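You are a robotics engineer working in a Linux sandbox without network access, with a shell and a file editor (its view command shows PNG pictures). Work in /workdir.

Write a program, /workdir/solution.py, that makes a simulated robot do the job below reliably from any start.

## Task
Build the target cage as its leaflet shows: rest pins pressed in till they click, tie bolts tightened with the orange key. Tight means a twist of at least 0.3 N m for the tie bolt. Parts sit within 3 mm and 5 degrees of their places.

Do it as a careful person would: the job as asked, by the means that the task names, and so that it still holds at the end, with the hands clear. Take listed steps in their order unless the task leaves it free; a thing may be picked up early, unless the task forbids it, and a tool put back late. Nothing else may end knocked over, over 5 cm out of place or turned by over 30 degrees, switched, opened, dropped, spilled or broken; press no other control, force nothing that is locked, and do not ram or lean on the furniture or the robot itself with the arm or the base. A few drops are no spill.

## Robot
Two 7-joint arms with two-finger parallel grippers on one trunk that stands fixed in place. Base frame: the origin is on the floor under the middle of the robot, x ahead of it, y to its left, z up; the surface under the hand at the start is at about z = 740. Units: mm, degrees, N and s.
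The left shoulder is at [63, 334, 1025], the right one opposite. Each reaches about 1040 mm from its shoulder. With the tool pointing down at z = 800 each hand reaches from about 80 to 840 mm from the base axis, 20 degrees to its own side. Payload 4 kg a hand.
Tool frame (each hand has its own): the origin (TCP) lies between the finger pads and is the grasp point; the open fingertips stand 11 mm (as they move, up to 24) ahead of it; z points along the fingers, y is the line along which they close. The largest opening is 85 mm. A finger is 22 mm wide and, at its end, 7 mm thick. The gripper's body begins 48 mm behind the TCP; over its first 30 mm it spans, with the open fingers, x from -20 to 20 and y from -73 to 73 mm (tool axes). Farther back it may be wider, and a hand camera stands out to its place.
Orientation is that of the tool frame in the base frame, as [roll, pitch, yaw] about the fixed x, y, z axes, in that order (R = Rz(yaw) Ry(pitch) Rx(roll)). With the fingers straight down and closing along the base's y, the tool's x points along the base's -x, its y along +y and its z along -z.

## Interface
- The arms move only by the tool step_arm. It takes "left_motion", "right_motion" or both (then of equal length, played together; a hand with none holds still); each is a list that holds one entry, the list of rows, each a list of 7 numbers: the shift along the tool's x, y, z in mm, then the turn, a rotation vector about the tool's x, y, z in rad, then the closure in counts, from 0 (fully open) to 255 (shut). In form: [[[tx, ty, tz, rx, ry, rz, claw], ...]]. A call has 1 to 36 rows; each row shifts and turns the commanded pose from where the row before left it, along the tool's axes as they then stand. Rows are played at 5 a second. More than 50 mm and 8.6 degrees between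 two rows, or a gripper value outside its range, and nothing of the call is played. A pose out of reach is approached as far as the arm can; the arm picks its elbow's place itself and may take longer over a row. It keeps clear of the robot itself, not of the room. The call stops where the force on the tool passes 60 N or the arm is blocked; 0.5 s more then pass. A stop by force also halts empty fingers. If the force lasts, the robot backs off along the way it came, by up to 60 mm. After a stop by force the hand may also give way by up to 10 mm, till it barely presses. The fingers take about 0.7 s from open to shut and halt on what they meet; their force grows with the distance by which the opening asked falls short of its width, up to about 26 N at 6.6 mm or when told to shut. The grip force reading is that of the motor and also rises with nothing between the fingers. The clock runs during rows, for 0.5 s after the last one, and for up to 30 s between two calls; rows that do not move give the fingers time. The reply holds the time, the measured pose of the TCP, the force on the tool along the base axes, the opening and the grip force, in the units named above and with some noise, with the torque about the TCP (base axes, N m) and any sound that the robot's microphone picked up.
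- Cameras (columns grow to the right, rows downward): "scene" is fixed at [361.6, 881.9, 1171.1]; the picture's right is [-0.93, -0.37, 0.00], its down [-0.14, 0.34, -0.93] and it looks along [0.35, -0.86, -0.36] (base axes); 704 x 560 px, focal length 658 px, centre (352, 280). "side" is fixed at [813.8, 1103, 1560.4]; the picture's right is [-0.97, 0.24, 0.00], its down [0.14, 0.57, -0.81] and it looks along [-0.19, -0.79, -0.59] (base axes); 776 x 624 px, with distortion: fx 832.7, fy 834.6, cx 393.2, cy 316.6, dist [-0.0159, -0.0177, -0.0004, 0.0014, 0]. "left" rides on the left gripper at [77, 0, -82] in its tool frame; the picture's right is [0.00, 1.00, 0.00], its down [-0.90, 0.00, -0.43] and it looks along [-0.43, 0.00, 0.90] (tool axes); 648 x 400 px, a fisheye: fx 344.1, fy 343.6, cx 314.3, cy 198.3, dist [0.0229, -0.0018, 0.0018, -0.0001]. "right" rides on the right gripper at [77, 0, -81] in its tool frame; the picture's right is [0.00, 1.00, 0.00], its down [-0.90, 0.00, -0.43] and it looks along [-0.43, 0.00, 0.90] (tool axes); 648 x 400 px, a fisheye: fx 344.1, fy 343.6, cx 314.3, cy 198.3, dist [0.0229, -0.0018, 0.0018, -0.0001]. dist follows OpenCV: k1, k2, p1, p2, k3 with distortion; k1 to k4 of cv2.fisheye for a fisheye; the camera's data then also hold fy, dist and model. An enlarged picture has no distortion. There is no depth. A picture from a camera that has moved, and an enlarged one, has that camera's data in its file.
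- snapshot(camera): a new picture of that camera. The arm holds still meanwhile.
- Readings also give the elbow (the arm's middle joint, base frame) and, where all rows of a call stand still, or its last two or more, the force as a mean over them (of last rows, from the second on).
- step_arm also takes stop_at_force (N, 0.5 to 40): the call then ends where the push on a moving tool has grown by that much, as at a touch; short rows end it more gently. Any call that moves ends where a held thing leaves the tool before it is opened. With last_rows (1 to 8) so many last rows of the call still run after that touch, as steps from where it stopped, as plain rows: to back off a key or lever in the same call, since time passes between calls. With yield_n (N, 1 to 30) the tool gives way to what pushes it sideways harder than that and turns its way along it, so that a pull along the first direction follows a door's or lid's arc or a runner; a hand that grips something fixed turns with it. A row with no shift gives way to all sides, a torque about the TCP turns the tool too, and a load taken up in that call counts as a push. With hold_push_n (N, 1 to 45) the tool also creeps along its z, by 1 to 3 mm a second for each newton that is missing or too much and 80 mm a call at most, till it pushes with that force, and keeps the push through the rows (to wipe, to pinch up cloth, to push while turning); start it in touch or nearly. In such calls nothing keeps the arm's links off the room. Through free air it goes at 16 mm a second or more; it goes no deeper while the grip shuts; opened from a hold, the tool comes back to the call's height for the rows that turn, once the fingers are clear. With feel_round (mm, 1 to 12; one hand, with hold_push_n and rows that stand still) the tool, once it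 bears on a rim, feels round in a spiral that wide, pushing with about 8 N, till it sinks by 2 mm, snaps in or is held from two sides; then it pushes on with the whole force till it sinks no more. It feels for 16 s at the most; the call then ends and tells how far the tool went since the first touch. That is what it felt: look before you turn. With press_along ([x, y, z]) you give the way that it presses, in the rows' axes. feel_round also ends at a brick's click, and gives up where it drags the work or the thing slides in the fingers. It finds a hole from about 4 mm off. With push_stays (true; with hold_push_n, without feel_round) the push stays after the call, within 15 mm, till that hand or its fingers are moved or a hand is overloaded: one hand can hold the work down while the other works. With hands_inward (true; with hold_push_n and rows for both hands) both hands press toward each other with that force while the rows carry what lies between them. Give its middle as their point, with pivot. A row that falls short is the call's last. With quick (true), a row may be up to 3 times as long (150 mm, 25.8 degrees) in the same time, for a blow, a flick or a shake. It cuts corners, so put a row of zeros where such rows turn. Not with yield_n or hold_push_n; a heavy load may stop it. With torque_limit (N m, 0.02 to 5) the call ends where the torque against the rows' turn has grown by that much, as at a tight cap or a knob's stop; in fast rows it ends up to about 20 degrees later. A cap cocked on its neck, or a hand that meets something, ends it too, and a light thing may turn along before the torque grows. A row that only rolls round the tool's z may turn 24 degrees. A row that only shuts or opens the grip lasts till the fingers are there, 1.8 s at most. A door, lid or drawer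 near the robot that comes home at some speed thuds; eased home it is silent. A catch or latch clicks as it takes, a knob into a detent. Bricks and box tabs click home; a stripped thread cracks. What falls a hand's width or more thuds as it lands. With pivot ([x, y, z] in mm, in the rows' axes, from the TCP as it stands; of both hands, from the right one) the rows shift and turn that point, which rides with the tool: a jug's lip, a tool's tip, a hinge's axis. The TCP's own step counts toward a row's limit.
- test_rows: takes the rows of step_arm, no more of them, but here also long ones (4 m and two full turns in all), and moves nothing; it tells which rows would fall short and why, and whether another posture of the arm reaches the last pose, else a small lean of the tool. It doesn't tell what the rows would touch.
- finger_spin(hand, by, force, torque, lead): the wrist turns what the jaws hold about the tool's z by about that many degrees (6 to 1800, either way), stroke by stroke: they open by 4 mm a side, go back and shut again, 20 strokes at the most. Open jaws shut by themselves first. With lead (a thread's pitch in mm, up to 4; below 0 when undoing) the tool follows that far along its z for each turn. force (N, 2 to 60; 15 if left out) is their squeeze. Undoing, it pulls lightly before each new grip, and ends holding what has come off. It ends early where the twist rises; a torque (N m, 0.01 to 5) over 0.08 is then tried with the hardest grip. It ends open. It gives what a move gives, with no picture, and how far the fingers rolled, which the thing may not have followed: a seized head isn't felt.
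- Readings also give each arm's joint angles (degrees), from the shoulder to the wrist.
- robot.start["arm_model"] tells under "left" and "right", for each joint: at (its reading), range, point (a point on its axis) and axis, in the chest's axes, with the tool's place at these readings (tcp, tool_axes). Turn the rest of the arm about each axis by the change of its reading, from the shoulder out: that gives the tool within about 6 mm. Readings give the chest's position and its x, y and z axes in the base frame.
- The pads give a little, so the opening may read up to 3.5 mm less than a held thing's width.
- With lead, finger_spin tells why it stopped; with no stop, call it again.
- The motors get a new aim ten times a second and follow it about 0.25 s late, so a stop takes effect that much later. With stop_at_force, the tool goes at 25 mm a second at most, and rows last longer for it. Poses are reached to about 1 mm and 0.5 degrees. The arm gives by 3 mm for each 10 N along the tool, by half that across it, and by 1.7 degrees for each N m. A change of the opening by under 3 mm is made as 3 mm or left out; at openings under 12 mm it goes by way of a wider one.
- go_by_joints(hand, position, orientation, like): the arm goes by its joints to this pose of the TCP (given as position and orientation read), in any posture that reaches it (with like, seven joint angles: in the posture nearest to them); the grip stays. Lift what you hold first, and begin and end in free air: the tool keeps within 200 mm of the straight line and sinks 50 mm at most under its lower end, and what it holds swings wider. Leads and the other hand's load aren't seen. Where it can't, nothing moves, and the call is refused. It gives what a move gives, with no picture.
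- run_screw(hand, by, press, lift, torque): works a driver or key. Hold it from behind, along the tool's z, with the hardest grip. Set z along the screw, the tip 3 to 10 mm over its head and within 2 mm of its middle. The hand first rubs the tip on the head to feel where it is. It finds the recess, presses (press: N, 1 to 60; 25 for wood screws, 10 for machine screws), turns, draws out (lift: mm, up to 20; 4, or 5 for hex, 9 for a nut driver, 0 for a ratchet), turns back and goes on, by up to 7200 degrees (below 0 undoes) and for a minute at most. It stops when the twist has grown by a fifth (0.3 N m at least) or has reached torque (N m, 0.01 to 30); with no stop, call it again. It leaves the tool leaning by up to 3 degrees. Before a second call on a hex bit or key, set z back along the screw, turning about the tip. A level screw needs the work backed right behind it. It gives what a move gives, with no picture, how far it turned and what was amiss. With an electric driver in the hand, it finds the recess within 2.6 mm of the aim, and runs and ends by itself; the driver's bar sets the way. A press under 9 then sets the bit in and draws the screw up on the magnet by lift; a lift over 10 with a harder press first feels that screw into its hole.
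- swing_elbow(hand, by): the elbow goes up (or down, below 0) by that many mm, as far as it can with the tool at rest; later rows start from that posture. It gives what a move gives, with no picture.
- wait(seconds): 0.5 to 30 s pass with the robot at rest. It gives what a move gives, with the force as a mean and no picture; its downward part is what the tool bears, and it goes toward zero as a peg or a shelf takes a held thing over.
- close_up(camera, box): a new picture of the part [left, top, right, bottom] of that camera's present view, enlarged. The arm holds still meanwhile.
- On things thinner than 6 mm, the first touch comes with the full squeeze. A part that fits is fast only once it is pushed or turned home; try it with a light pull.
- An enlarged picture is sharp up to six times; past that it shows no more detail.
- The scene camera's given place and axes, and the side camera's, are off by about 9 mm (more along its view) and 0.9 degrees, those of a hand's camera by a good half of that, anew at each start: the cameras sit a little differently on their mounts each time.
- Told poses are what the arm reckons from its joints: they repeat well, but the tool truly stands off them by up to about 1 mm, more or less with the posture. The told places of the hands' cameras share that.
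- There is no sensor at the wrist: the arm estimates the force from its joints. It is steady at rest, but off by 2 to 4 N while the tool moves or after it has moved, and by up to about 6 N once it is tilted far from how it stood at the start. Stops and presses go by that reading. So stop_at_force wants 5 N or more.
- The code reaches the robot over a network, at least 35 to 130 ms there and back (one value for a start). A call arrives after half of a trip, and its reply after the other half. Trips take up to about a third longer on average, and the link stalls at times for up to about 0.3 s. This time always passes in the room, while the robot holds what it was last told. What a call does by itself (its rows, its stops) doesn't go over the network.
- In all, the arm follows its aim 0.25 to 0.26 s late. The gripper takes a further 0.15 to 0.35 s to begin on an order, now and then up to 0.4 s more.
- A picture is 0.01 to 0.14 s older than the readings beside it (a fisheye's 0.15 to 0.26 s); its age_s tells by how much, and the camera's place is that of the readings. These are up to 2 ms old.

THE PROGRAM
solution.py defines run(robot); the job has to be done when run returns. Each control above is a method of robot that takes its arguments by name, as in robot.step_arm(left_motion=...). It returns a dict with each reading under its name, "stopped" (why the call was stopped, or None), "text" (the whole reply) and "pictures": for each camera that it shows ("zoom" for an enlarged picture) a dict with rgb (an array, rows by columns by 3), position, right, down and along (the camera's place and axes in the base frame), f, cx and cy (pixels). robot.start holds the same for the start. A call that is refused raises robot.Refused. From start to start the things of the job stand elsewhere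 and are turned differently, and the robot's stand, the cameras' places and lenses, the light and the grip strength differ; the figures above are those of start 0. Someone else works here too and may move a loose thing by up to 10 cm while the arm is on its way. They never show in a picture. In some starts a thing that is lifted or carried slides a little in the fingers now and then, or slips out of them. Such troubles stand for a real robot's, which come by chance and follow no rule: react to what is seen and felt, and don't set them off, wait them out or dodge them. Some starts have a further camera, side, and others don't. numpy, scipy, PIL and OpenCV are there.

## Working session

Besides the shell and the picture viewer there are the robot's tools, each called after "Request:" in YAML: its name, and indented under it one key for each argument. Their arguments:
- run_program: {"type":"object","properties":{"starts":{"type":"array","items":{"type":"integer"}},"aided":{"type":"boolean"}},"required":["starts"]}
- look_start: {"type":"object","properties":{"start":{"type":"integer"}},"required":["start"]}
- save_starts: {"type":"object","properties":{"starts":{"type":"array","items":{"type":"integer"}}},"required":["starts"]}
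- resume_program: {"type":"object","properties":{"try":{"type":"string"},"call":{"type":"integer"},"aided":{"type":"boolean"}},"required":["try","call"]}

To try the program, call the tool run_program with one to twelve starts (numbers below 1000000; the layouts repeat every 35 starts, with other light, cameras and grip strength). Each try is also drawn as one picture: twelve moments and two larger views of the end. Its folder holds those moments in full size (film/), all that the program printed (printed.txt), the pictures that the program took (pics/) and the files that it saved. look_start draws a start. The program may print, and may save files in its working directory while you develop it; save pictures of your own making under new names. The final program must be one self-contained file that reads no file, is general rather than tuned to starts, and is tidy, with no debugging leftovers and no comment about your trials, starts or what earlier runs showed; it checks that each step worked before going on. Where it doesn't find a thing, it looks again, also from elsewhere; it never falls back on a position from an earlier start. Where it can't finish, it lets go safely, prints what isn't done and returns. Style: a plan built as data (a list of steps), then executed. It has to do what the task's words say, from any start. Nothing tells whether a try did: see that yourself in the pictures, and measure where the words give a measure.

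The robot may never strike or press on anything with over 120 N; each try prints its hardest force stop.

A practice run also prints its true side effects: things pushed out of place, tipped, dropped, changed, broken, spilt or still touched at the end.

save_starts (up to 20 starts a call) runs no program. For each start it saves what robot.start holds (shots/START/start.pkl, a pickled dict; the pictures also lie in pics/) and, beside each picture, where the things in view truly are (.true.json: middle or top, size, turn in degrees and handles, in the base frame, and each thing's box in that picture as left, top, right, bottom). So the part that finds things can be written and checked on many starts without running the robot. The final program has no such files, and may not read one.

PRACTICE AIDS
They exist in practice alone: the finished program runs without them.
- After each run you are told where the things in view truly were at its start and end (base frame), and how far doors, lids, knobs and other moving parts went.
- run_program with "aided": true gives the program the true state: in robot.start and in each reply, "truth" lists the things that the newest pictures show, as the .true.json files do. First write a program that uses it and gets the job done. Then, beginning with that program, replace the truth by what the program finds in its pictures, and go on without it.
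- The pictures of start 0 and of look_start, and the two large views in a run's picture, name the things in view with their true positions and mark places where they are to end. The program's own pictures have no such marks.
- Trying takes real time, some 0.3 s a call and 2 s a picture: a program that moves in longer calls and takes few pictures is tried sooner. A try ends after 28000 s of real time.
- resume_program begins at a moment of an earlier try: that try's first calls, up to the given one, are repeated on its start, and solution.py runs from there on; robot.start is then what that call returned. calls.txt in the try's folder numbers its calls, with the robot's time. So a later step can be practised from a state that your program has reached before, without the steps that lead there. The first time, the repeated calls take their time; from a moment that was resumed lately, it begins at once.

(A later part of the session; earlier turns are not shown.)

View /workdir/v/a.png

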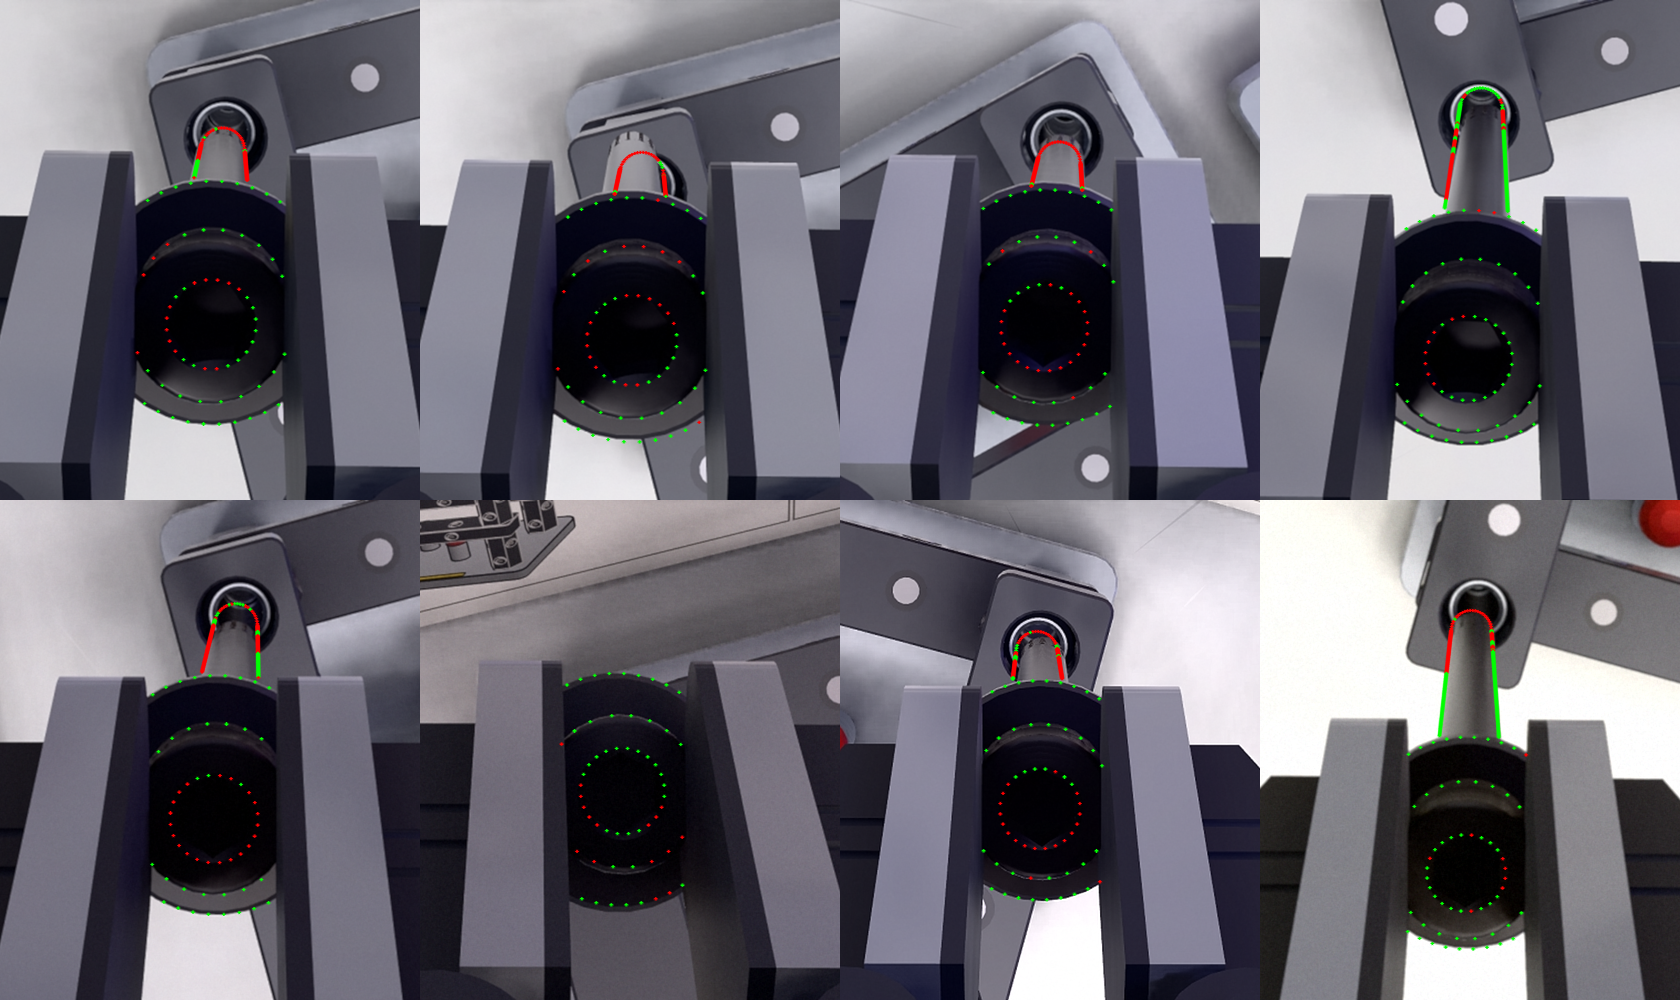

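```bash
cd /workdir; ls; ls src dev; wc -l src/*; cat dev/b.sh; cat dev/mk.sh; ls runs 2>/dev/null | tail -20
```

```text
dev
pics
runs
shots
solution.py
src
start0
v
dev:
C7.pkl
b.sh
ba0.py
base_old.py
bl.sh
e1.py
e10.py
e2.py
e3.py
e4.py
e5.py
e6.py
e7.py
e8.py
e9.py
ed.py
grip.py
hook.py
lay.py
lg.sh
lib0.py
lib1.py
meas.py
meas2.py
meas3.py
meas4.py
meas5.py
meas6.py
mk.sh
mock.py
mock0.py
mont.py
p.py
pm.py
rep.py
scr.sh
src_old
t1.py
t10.py
t11.py
t12.py
t13.py
t14.py
t15.py
t16.py
t17.py
t18.py
t19.py
t2.py
t20.py
t21.py
t22.py
t23.py
t24.py
t25.py
t26.py
t27.py
t28.py
t29.py
t3.py
t30.py
t31.py
t32.py
t33.py
t34.py
t35.py
t36.py
t37.py
t38.py
t4.py
t40.py
t41.py
t42.py
t43.py
t44.py
t45.py
t46.py
t5.py
t6.py
t7.py
t8.py
t9.py
tools.py

src:
a_geometry.py
b_shapes.py
c_vision.py
d_arms.py
e_bench.py
f_routes.py
g_search.py
h_moves.py
i_looking.py
j_handling.py
k_building.py
l_tightening.py
m_plan.py
z_debug.py
   123 src/a_geometry.py
   243 src/b_shapes.py
   334 src/c_vision.py
   202 src/d_arms.py
   245 src/e_bench.py
    80 src/f_routes.py
   213 src/g_search.py
   173 src/h_moves.py
   217 src/i_looking.py
   323 src/j_handling.py
   146 src/k_building.py
   220 src/l_tightening.py
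    50 src/m_plan.py
     2 src/z_debug.py
  2571 total
#!/bin/bash
cd /workdir; cat src/*.py dev/hook.py dev/$1.py > solution.py
if [ -n "$2" ]; then sed -i "s#^RESUME=None#RESUME='/workdir/runs/$2'#" solution.py; fi
python3 -c "
OFFLINE=1
exec(open('solution.py').read())"; python3 -m pyflakes solution.py 2>/dev/null | head
#!/bin/bash
cd /workdir/dev; L=${1:-1}; shift
A=("$@"); [ ${#A[@]} = 0 ] && A=(019_start{42,24,3,1} 018_start0 020_start{2,5,6,9,12,15,17,18,20,28,33})
n=${#A[@]}; h=$(((n+1)/2))
(python3 mock.py $L "${A[@]:0:h}" > /tmp/m1 2>&1 & python3 mock.py $L "${A[@]:h}" > /tmp/m2 2>&1; wait); cat /tmp/m1 /tmp/m2 | grep -v "^    slide\|^    key"
020_start9
021_start0
021_start1
021_start12
021_start24
021_start3
021_start33
021_start7
021_start9
022_start1
023_start35
023_start36
023_start37
023_start38
023_start44
023_start52
023_start59
023_start63
023_start68
023_start69
```

```bash
cd /workdir; cat src/a_geometry.py src/d_arms.py src/e_bench.py
```

```text
"""Builds the target cage: rest pins, two storeys of posts and bars, tie bolts.

All lengths are mm and all angles degrees, unless a name says otherwise. Poses are 4 x 4 matrices in the base frame.
"""
import contextlib
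import functools
import heapq
import itertools
from dataclasses import dataclass, field

import cv2
import numpy as np
from scipy.optimize import linear_sum_assignment
from scipy.spatial import ConvexHull
from scipy.spatial.transform import Rotation

UP = np.array([0.0, 0.0, 1.0])


class Trouble(Exception):
    """A step did not work out."""


# ---------------------------------------------------------------- geometry

def unit(v):
    v = np.asarray(v, float)
    return v / np.maximum(np.linalg.norm(v, axis=-1, keepdims=True), 1e-12)


def wrap(angle, period=360.0):
    return (angle + period / 2) % period - period / 2


def azimuth(v):
    v = np.asarray(v)
    return np.degrees(np.arctan2(v[..., 1], v[..., 0]))


def level(angle):
    """The level unit vector with this azimuth."""
    a = np.radians(angle)
    return np.stack([np.cos(a), np.sin(a), np.zeros_like(a)], -1)


def pose(position=(0, 0, 0), axes=None):
    T = np.eye(4)
    T[:3, 3] = position
    if axes is not None:
        T[:3, :3] = axes
    return T


def turn(axis, angle):
    return pose(axes=Rotation.from_euler(axis, angle, degrees=True).as_matrix())


def upright(position, yaw=0.0):
    return pose(position) @ turn("z", yaw)


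def inverse(T):
    return pose(-T[:3, :3].T @ T[:3, 3], T[:3, :3].T)


def carry(T, points):
    return np.asarray(points, float) @ T[:3, :3].T + T[:3, 3]


def shifted(T, by):
    return pose(by) @ T


def raised(T, by):
    return shifted(T, UP * by)


def twisted(T, twist):
    """T shifted by twist[:3] and turned about its own origin by the rotation vector twist[3:] (base axes, rad)."""
    return pose(T[:3, 3] + twist[:3], Rotation.from_rotvec(twist[3:]).as_matrix() @ T[:3, :3])


def twist_between(A, B):
    return np.r_[B[:3, 3] - A[:3, 3], Rotation.from_matrix(B[:3, :3] @ A[:3, :3].T).as_rotvec()]


def distance(A, B):
    return float(np.linalg.norm(A[:3, 3] - B[:3, 3]))


def angle_between(a, b):
    return np.degrees(np.arccos(np.clip(np.sum(unit(a) * unit(b), -1), -1, 1)))


def lean(T):
    return float(angle_between(T[:3, 2], UP))


def off_plumb(T):
    return min(lean(T), 180 - lean(T))


def yaw_of(T):
    return float(azimuth(T[:3, 0]))


def aligned(T, direction):
    """T turned the shortest way about its origin so that its z points along direction."""
    axis = np.cross(T[:3, 2], unit(direction))
    return twisted(T, np.r_[0, 0, 0, unit(axis) * np.radians(angle_between(T[:3, 2], direction))])


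def tool_pose(position, heading, tilt=0.0, roll=0.0):
    """Fingers down with the camera toward heading; tilt leans the wrist away from the camera's side."""
    axes = Rotation.from_euler("ZYX", [heading, -tilt, roll], degrees=True).as_matrix() * [1, -1, -1]
    return pose(position, axes)


def tool_angles(T):
    heading, pitch, roll = Rotation.from_matrix(T[:3, :3] * [1, -1, -1]).as_euler("ZYX", degrees=True)
    return np.array([heading, -pitch, roll])



# ---------------------------------------------------------------- arms

UPPER_ARM, FOREARM, HAND_LENGTH = 420.8, 314.4, 309.5
WIDE_OPEN, SHUT = 85, 0
TOUCH, PUSH_LIMIT = 7.0, 30.0       # N


def between(start, goal, step=45.0, swing=8.0, start_heading=None, goal_heading=None):
    """Evenly spaced tool poses that lead from start to goal."""
    a, b = tool_angles(start), tool_angles(goal)
    a[0] = a[0] if start_heading is None else start_heading
    b[0] = a[0] + wrap(b[0] - a[0]) if goal_heading is None else goal_heading
    count = max(1, int(np.ceil(max(distance(start, goal) / step, np.linalg.norm(b - a) / swing))))
    return [tool_pose(start[:3, 3] + s * (goal[:3, 3] - start[:3, 3]), *(a + s * (b - a)))
            for s in np.arange(1, count + 1) / count]


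class Arm:
    """One arm with its gripper and camera. It keeps track of the commanded pose, from which the rows count."""

    def __init__(self, robot, name):
        self.robot, self.name, self.reading = robot, name, robot.start
        self.side = 1 if name == "left" else -1
        chest = pose(robot.start["chest position"], np.array(robot.start["chest axes"]).T)
        self.shoulder = carry(chest, (63, 334 * self.side, 0))
        self.rest = tool_pose(carry(chest, (423, 636 * self.side, 55)), 40 * self.side)
        self.offset = np.zeros(3)
        self.aim, self.doubt, self.asked_opening = self.tool, 0.3, WIDE_OPEN
        self.fisheye = View(robot.start["pictures"][name])
        self.mount = inverse(self.tool) @ self.fisheye.pose     # the camera's pose in the tool frame
        self.mounting = spread(6, 6, 0.7, 0.7)                  # how well that is known
        self.heard = ""
        self.load, self.held = None, None       # the thing in the hand, and its pose in the tool frame

    @property
    def tool(self):
        axes = Rotation.from_euler("xyz", self.reading[self.name + "_orientation"], degrees=True).as_matrix()
        return pose(self.reading[self.name + "_position"] + self.offset, axes)

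    @property
    def opening(self):
        return self.reading[self.name + "_grip_width"]

    @property
    def force(self):
        return np.array(self.reading.get(self.name + "_mean force", self.reading[self.name + "_force"]))

    @property
    def twist(self):
        """The torque on the tool about the plumb line, in N m."""
        return self.reading[self.name + "_torque"][2]

    @property
    def is_resting(self):
        return distance(self.aim, self.rest) < 5

    @property
    def is_wound(self):
        """Whether the upper arm or the forearm is rolled far out of its easy posture."""
        joints = self.reading[self.name + "_joint angles"]
        return abs(joints[2]) > 45 or abs(joints[4]) > 75

    @property
    def is_flipped(self):
        """Whether the wrist is bent the other way than in the easy posture."""
        return self.reading[self.name + "_joint angles"][5] < 0

    @property
    def has_bolt_by_head(self):
        return self.load.kind is BOLT and np.linalg.norm(self.held[:3, 3]) < 32 and self.opening > 10

    def holds(self):
        return self.load is not None and self.asked_opening == SHUT and self.opening > 3

    def heading(self, T, present=False):
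        """The heading of T, counted so that a turn between two of them stays within the wrist's range."""
        middle = azimuth(T[:3, 3] - self.shoulder) - present * self.side * self.reading[self.name + "_joint angles"][6]
        return middle + wrap(tool_angles(T)[0] - middle)

    def strain(self, tools):
        """For each tool pose, 0 where the arm is at ease, more near its limits, infinite beyond them."""
        x, z = tools[..., :3, 0], tools[..., :3, 2]
        wrist = tools[..., :3, 3] - HAND_LENGTH * z
        reach, out = np.linalg.norm(wrist - self.shoulder, axis=-1), unit(wrist - self.shoulder)
        left = unit(np.cross(UP, out))
        drop = np.arccos(np.clip((FOREARM ** 2 + reach ** 2 - UPPER_ARM ** 2) / (2 * FOREARM * reach), -1, 1))[..., None]
        forearm = out * np.cos(drop) - np.cross(out, left) * np.sin(drop)
        top, bend = np.cross(forearm, left), angle_between(forearm, z)
        x = x - (forearm + z) * (np.sum(x * forearm, -1) / np.maximum(1 + np.sum(forearm * z, -1), 0.01))[..., None]
        twist = np.degrees(np.arctan2(np.sum(x * left, -1), np.sum(x * top, -1)))
        swivel = wrap(np.degrees(np.arctan2(np.sum(z * left, -1), -np.sum(z * top, -1))), 180) * np.minimum(bend / 30, 1)
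        used = np.stack([(reach - 600) / 118, (400 - reach) / 110, (bend - 80) / 33, (np.abs(twist) - 50) / 100,
                         (np.abs(twist + swivel) - 80) / 82, (300 - np.linalg.norm(wrist[..., :2], axis=-1)) / 80])
        return np.where(used.max(0) > 1, np.inf, np.sum(np.maximum(used, 0) ** 3, 0))

    def rows(self, start, poses):
        claw = 255.0 if self.asked_opening == SHUT else max(0.0, (WIDE_OPEN - self.asked_opening) / 0.334)
        steps = [inverse(a) @ b for a, b in zip([start, *poses], poses)]
        return [[*step[:3, 3], *Rotation.from_matrix(step[:3, :3]).as_rotvec(), claw] for step in steps]

    def can_follow(self, poses):
        keep = np.unique(np.linspace(0, len(poses) - 1, 36).round().astype(int))
        try:
            reply = self.robot.test_rows(**{self.name + "_motion": [self.rows(self.aim, [poses[k] for k in keep])]})
        except self.robot.Refused:
            return False
        return "every row is in reach" in reply["text"]

    def take_reading(self, reply, doubt):
        """After a call that leaves the commanded pose near the measured one."""
        self.reading = reply
        self.aim, self.doubt = self.tool, doubt
        return reply

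    def shift_frame(self, by):
        self.offset, self.aim = self.offset + by, shifted(self.aim, by)

    def play(self, poses, opening=None, **options):
        """Moves through the poses; True if nothing stopped it."""
        self.asked_opening = self.asked_opening if opening is None else opening
        for k in range(0, len(poses), 36):
            start, part = self.aim, poses[k:k + 36]
            self.reading = self.robot.step_arm(**{self.name + "_motion": [self.rows(start, part)]}, **options)
            stop = self.reading["stopped"]
            self.heard += str(self.reading.get("heard") or "")
            if stop and "on the row's line" in stop and "stop_at_force" in options:
                self.aim = min((twisted(a, s * twist_between(a, b)) for a, b in zip([start, *part], part) for s in
                                np.linspace(0, 1, 31)), key=lambda T: distance(T, self.tool))
                self.doubt += 0.1
            elif stop:
                self.take_reading(self.reading, 0.3)
            if stop:
                return False
            self.aim = part[-1]
        return True

    def glide(self, poses, opening=None):
        """Moves through free air, stands still and squares the commanded pose with the measured one."""
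        if not self.play([*poses, poses[-1], poses[-1]], opening):
            return False
        error = twist_between(self.aim, self.tool)
        if np.linalg.norm(error[:3]) > 2.5 or np.linalg.norm(error[3:]) > 0.02:
            self.take_reading(self.reading, 1.0)
            return False
        gain = self.doubt / (self.doubt + 1)
        self.aim, self.doubt = twisted(self.aim, gain * error), gain
        return True

    def creep(self, goal, force, step=2.0):
        """Straight down or up to the goal, till the tool meets this force; it allows for how the tool stands off its aim."""
        goal = twisted(goal, twist_between(self.tool, self.aim) * (1, 1, 0, 1, 1, 1))
        top = raised(goal, self.aim[2, 3] - goal[2, 3])
        return self.play([*between(self.aim, top), *between(top, goal, step)], stop_at_force=force)

    def push(self, heights):
        """Aims at one height after the other, till something snaps home, and eases off; it steers against the arm's give."""
        aim, tool = self.aim, self.tool
        for height in heights:
            goal = twisted(self.aim, -1.5 * twist_between(tool, self.tool) * (1, 1, 0, 1, 1, 1))
            goal[2, 3] = min(goal[2, 3], height)
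            went_on = self.play(between(self.aim, goal, 2.5), stop_at_force=PUSH_LIMIT)
            if DEBUG: DEBUG("push", self.tool[2, 3] - heights[0] - 2, twist_between(tool, self.tool)[[0, 1, 3, 4]] * (1, 1, 57.3, 57.3), self.force, self.heard)
            if not went_on or "snap" in self.heard or self.force[2] > PUSH_LIMIT:
                break
        self.play(between(self.aim, raised(aim, self.tool[2, 3] - aim[2, 3]), 8))

    def rise(self, by, step=30.0):
        return self.glide(between(self.aim, raised(self.aim, by), step))

    def grip(self, opening):
        self.play([self.aim], opening)
        return self.opening

    def look(self, points=None):
        """A picture as the hand stands: enlarged to the points, if there are any and they fit into one."""
        box = None
        if points is not None:
            self.fisheye.pose = self.tool @ self.mount
            pixels = np.clip(self.fisheye.project(points), 0, self.fisheye.size)
            half = max(np.ptp(pixels, axis=0).max() / 2 + 10, 70)
            if half < 270:
                halves = np.minimum(half, self.fisheye.size / 2)
                middle = np.clip((pixels.min(0) + pixels.max(0)) / 2, halves, self.fisheye.size - halves)
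                box = [int(k) for k in (*(middle - halves), *(middle + halves))]
        if box is None:
            picture = self.robot.snapshot(camera=self.name)["pictures"][self.name]
        else:
            picture = self.robot.close_up(camera=self.name, box=box)["pictures"]["zoom"]
        return View(picture, self.tool @ self.mount, [(hand_shape(round(self.opening)), self.tool)])

    def swing_to(self, goal):
        """By the joints, into the easy posture: the elbow up and in line with the hand. False if it finds no way."""
        orientation = Rotation.from_matrix(goal[:3, :3]).as_euler("xyz", degrees=True)
        outward = float(azimuth(goal[:3, 3] - self.shoulder))
        easy = [-self.side * outward, 22, 0, 83, 0, 85, -self.side * wrap(tool_angles(goal)[0] - outward)]
        try:
            self.take_reading(self.robot.go_by_joints(hand=self.name, position=list(goal[:3, 3] - self.offset),
                                                      orientation=list(orientation), like=easy), 1.0)
        except self.robot.Refused:
            return False
        return distance(self.tool, goal) < 5


# ---------------------------------------------------------------- kinds of things

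@dataclass(eq=False)
class Grip:
    """Where the pads go, the line along which they close, and the width there; in the thing's frame."""
    point: tuple
    across: np.ndarray
    width: float
    cost: float = 0.0
    leans: tuple = (0, 90)      # how far from plumb the thing's z may be
    headroom: float = None      # how far under the point the fingers may go, if the thing itself sets the limit


@dataclass(eq=False)
class Kind:
    name: str
    shape: Shape
    signs: list = ()            # (channel, shape): what stands out in a picture
    count: int = 1
    attitudes: list = (np.eye(4),)      # how it usually rests
    odd_attitudes: list = ()    # how it may come to rest after a fall
    doubles: list = (np.eye(4),)        # poses in its own frame that have the same signs
    likenesses: list = (np.eye(4),)     # poses in its own frame that leave it as it is
    grips: list = ()
    holes: list = ()            # (kind, pose) of what it can hold

    @property
    def is_round(self):
        return len(self.likenesses) > 12

    def resting(self, attitude, z):
        """The pose with this attitude in which it bears on height z, its signs over the origin."""
        middle = carry(attitude, np.vstack([sign.hull for _, sign in self.signs])).mean(0)
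        return shifted(attitude, (-middle[0], -middle[1], z - carry(attitude, self.shape.hull)[:, 2].min()))


def discs(centres, radius):
    shape = Shape()
    for centre in centres:
        shape.loft([(centre[2] - 1.5, circle(radius, 12)), (centre[2] + 1.5, circle(radius, 12))], centre=centre[:2])
    return shape.done()


def hole_signs(holes, radius):
    return [(GREY, discs([(x, y, 0) for x, y in holes], radius))]


def turns(axis, angles, about=(0, 0, 0)):
    return [pose(about) @ turn(axis, angle) @ inverse(pose(about)) for angle in angles]


def round_grips(z, width, **more):
    return [Grip((0, 0, z), level(angle), width, **more) for angle in np.arange(0.0, 180, 15)]


def bar_kind(name, half_span, dots, offsets):
    shape = bar_shape(half_span, dots)
    return Kind(name, shape, [(GREY, shape)], 2,
                odd_attitudes=[*turns("x", [90]), *turns("y", (10, 25, 45, 65, 90))], doubles=turns("x", (0, 90, 180, 270)),
                likenesses=[spin @ flip for spin in turns("z", (0, 180)) for flip in turns("x", (0, 180))],
                grips=[Grip((x, 0, 0), across, width, abs(x) / 40) for x in offsets
                       for across, width in ((level(90.0), 24.0), (UP, BAR_HEIGHT))])


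def post_kind():
    shape = post_shape()
    sides = [Grip((0, 0, z), level(angle), width, cost + 0.3 * (z == 0), leans) for z in (10, 0, -10)
             for first, width, cost, leans in ((30, 22.0, 0.0, (0, 90)), (0, 25.0, 0.0, (45, 90)), (0, 25.0, 1.0, (0, 45)))
             for angle in (first, first + 60.0, first + 120.0)]
    return Kind("post", shape, [(GREY, shape)], 8, turns("x", (0, 90, 66)), turns("x", (78, 50, 25)), turns("z", (0, 30, 60, 90)),
                [spin @ flip for spin in turns("z", (0, 120, 240)) for flip in turns("x", (0, 180))],
                sides + [Grip((0, 0, 0), UP, POST_BODY + 2 * SPIGOT, 1.0, (80, 90))])


def pin_kind():
    cap = Shape().lathe([(-11, 7.25), (0, 7.25)]).done()
    return Kind("rest pin", pin_shape(), [(WARM, cap)], 3, turns("y", [90]), turns("y", (60, 120, 0)),
                turns("x", range(0, 360, 30), (0, 0, -5.5)), turns("z", range(0, 360, 15)), round_grips(-10, 14.5))


def bolt_kind():
    shape = bolt_shape()
    return Kind("tie bolt", shape, [(GREY, shape)], 4, turns("y", [90]), turns("y", (80, 70, 55, 40, 20)),
                turns("x", (0, 180), (0, 0, -BOLT_LENGTH / 2)), turns("z", range(0, 360, 15)),
                round_grips(-2, 13.0, leans=(0, 15), headroom=5.3) + round_grips(-35, 7.7, cost=1.0, leans=(8, 90)))


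def key_kind():
    handle = Shape().block(29, 7.8, -10, 10).done()
    return Kind("key", key_shape(), [(WARM, handle)], 1, turns("x", [90]), [*turns("x", (60, 120)), *turns("y", (45, 90))],
                turns("x", range(0, 360, 30)), turns("z", (0, 180)),
                [Grip((0, 0, -8), level(90.0), 15.7, leans=(0, 20)), Grip((0, 0, 0), level(0.0), 59.6, 1.0, (20, 90))])


def leaflet_kind():
    drawing = Shape().add(Shape().block(62, 34, -8, 8).done(), DRAWING).done()
    return Kind("leaflet", leaflet_shape(), [(WARM, discs(DRAWN_PINS, 5.0)), (GREY, drawing)])


POST, PIN, BOLT, KEY, LEAFLET = post_kind(), pin_kind(), bolt_kind(), key_kind(), leaflet_kind()
LONG_BAR = bar_kind("long bar", 80, (-48, -16, 16, 48), (0, -20, 20, -40, 40))
SHORT_BAR = bar_kind("short bar", 36, (-16, 16), (0, -15, 15, -30, 30))

STOREY = POST_BODY + BAR_HEIGHT
BOLT_TRAVEL, RECESS = 3.7, 4.0
PIN_SEATS = [pose((*hole, PIN_BODY)) for hole in PIN_HOLES]
LOWER_POST_SEATS, UPPER_POST_SEATS = ([pose((*hole, z + POST_BODY / 2)) for hole in CORNER_HOLES] for z in (0, STOREY))
LONG_BAR_SEATS = [pose((0, y, STOREY - BAR_HEIGHT / 2)) for y in (-36, 36)]
SHORT_BAR_SEATS = [upright((x, 0, 2 * STOREY - BAR_HEIGHT / 2), 90) for x in (-80, 80)]
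BOLT_SEATS = [pose((*hole, 2 * STOREY + BOLT_WASHER + BOLT_TRAVEL)) for hole in CORNER_HOLES]
CAGE = [(PIN, PIN_SEATS), (POST, LOWER_POST_SEATS), (LONG_BAR, LONG_BAR_SEATS), (POST, UPPER_POST_SEATS),
        (SHORT_BAR, SHORT_BAR_SEATS), (BOLT, BOLT_SEATS)]

PLATE = Kind("plate", plate_shape(), hole_signs(CORNER_HOLES, 7.5) + hole_signs(PIN_HOLES, 4.5) +
             [(WARM, Shape().block(50, 3, -1.5, 1.5, (0, -49)).done())],
             holes=[(kind, seat) for kind, seats in CAGE for seat in seats] +
             [(KEY, raised(seat, KEY_LENGTH - RECESS - BOLT_TRAVEL / 2)) for seat in BOLT_SEATS])
STAND = Kind("post stand", stand_shape(), hole_signs(STAND_HOLES, 8.0),
             holes=[(POST, pose((*hole, POST_BODY / 2))) for hole in STAND_HOLES])
RACK = Kind("rack", rack_shape(), hole_signs([(0, 0), *RACK_PINS, *RACK_BOLTS], 4.5),
            holes=[(KEY, upright((0, 0, KEY_LENGTH - RACK_DEPTH), 90)), *((PIN, pose((*h, PIN_BODY))) for h in RACK_PINS),
                   *((BOLT, pose((*h, BOLT_LENGTH - RACK_DEPTH))) for h in RACK_BOLTS)])
TRAY = Kind("tray", tray_shape())
TRAY_BESIDE_STAND = pose((-45, 229, -STAND_THICKNESS))
PARTS = (KEY, PIN, BOLT, LONG_BAR, SHORT_BAR, POST)
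UNSEEN = Kind("room for what is not yet seen", Shape().block(500, 700, 0, 165).block(250, 700, 0, 300, (370, 0)).done())


# ---------------------------------------------------------------- what is known of the bench

@dataclass(eq=False)
class Thing:
    """Its pose counts from the thing that it sits in, if there is one."""
    kind: Kind
    local: np.ndarray
    holder: "Thing" = None
    seated: bool = False        # seen from close by to be home in the cage
    tight: bool = False
    stops: int = 0              # how often it was laid down on its way to the cage
    misses: int = 0             # how often the key did not find its recess

    @property
    def pose(self):
        return self.local if self.holder is None else self.holder.pose @ self.local

    @pose.setter
    def pose(self, T):
        self.local = T if self.holder is None else inverse(self.holder.pose) @ T

    @property
    def body(self):
        return self.kind.shape, self.pose


class Relief:
    """The height of the bench at each spot, with the things on it widened by each of three margins."""
    CELL, LOW, SIZE, MARGINS = 1.5, np.array([-150.0, -1050.0]), (900, 1400), (2.0, 5.0, 12.0)

    def __init__(self, table, things):
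        self.tops = np.full((len(self.MARGINS), *self.SIZE), table, np.float32)
        for thing in things:
            (row, column), patch = self.patch(thing.kind.shape, thing.pose.round(3).tobytes())
            window = self.tops[:, row:row + patch.shape[1], column:column + patch.shape[2]]
            np.maximum(window, patch[:, :window.shape[1], :window.shape[2]], out=window)

    @classmethod
    def cells(cls, points):
        return np.clip((points[..., :2] - cls.LOW) / cls.CELL + 0.5, 0, np.array(cls.SIZE) - 1).astype(int)

    @classmethod
    @functools.lru_cache(200)
    def patch(cls, shape, pose_bytes):
        T = np.frombuffer(pose_bytes).reshape(4, 4)
        hull = carry(T, shape.hull)
        low, high = cls.cells(hull.min(0) - 15), cls.cells(hull.max(0) + 15) + 1
        spots = cls.LOW + cls.CELL * np.moveaxis(np.mgrid[low[0]:high[0], low[1]:high[1]], 0, -1)
        top = np.zeros(high - low, np.float32)
        for planes in shape.solids:
            planes = planes @ inverse(T)
            rise = np.where(np.abs(planes[:, 2]) < 1e-6, 1e-6, planes[:, 2])
            heights = -(spots @ planes[:, :2].T + planes[:, 3]) / rise
            roof, floor = heights[..., rise > 0].min(-1), heights[..., rise < 0].max(-1)
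            top = np.maximum(top, np.where(roof > floor, roof, 0).astype(np.float32))
        sizes = [2 * round(margin / cls.CELL) + 1 for margin in cls.MARGINS]
        return low, np.array([cv2.dilate(top, cv2.getStructuringElement(cv2.MORPH_ELLIPSE, (k, k))) for k in sizes])

    def height(self, points, grade):
        cells = self.cells(np.asarray(points))
        return self.tops[grade, cells[..., 0], cells[..., 1]]

    def gap(self, points, grade):
        """How far the points could sink."""
        return np.min(points[..., 2] - self.height(points, grade), -1)

    def room(self, points):
        """How many of the margins the points keep."""
        return sum(self.gap(points, grade) > 0.8 for grade in range(len(self.MARGINS)))


TABLE_GUESS = 740.0


class Bench:
    def __init__(self, things=(), table=TABLE_GUESS):
        self.things, self.table = list(things), table
        self.ground = []        # outlines that are known to lie on the table

    def all(self, kind):
        return [thing for thing in self.things if thing.kind is kind]

    def the(self, kind):
        return next(iter(self.all(kind)), None)

    def parts(self):
        return [thing for thing in self.things if thing.kind.grips]

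    def loose(self):
        return [thing for thing in self.parts() if thing.holder is not self.the(PLATE)]

    def cage(self):
        return [thing for thing in self.parts() if thing.holder is self.the(PLATE)]

    def contents(self, holder, without=()):
        return [(thing.kind, thing.local) for thing in self.things if thing.holder is holder and thing not in without]

    def occupant(self, holder, local):
        return next((thing for thing in self.things if thing.holder is holder and distance(thing.local, local) < 6), None)

    def missing(self, kind):
        return kind.count - len(self.all(kind))

    def family(self, holder):
        return [thing for thing in self.things if holder is not None and holder in (thing, thing.holder)]

    def add(self, kind, local, holder=None):
        self.things.append(Thing(kind, local, holder))
        return self.things[-1]

    def relief(self, without=(), more=()):
        return Relief(self.table, [thing for thing in self.things if thing not in without] + list(more))

    def screens(self, without=()):
        return [thing.body for thing in self.things if thing not in without]
```

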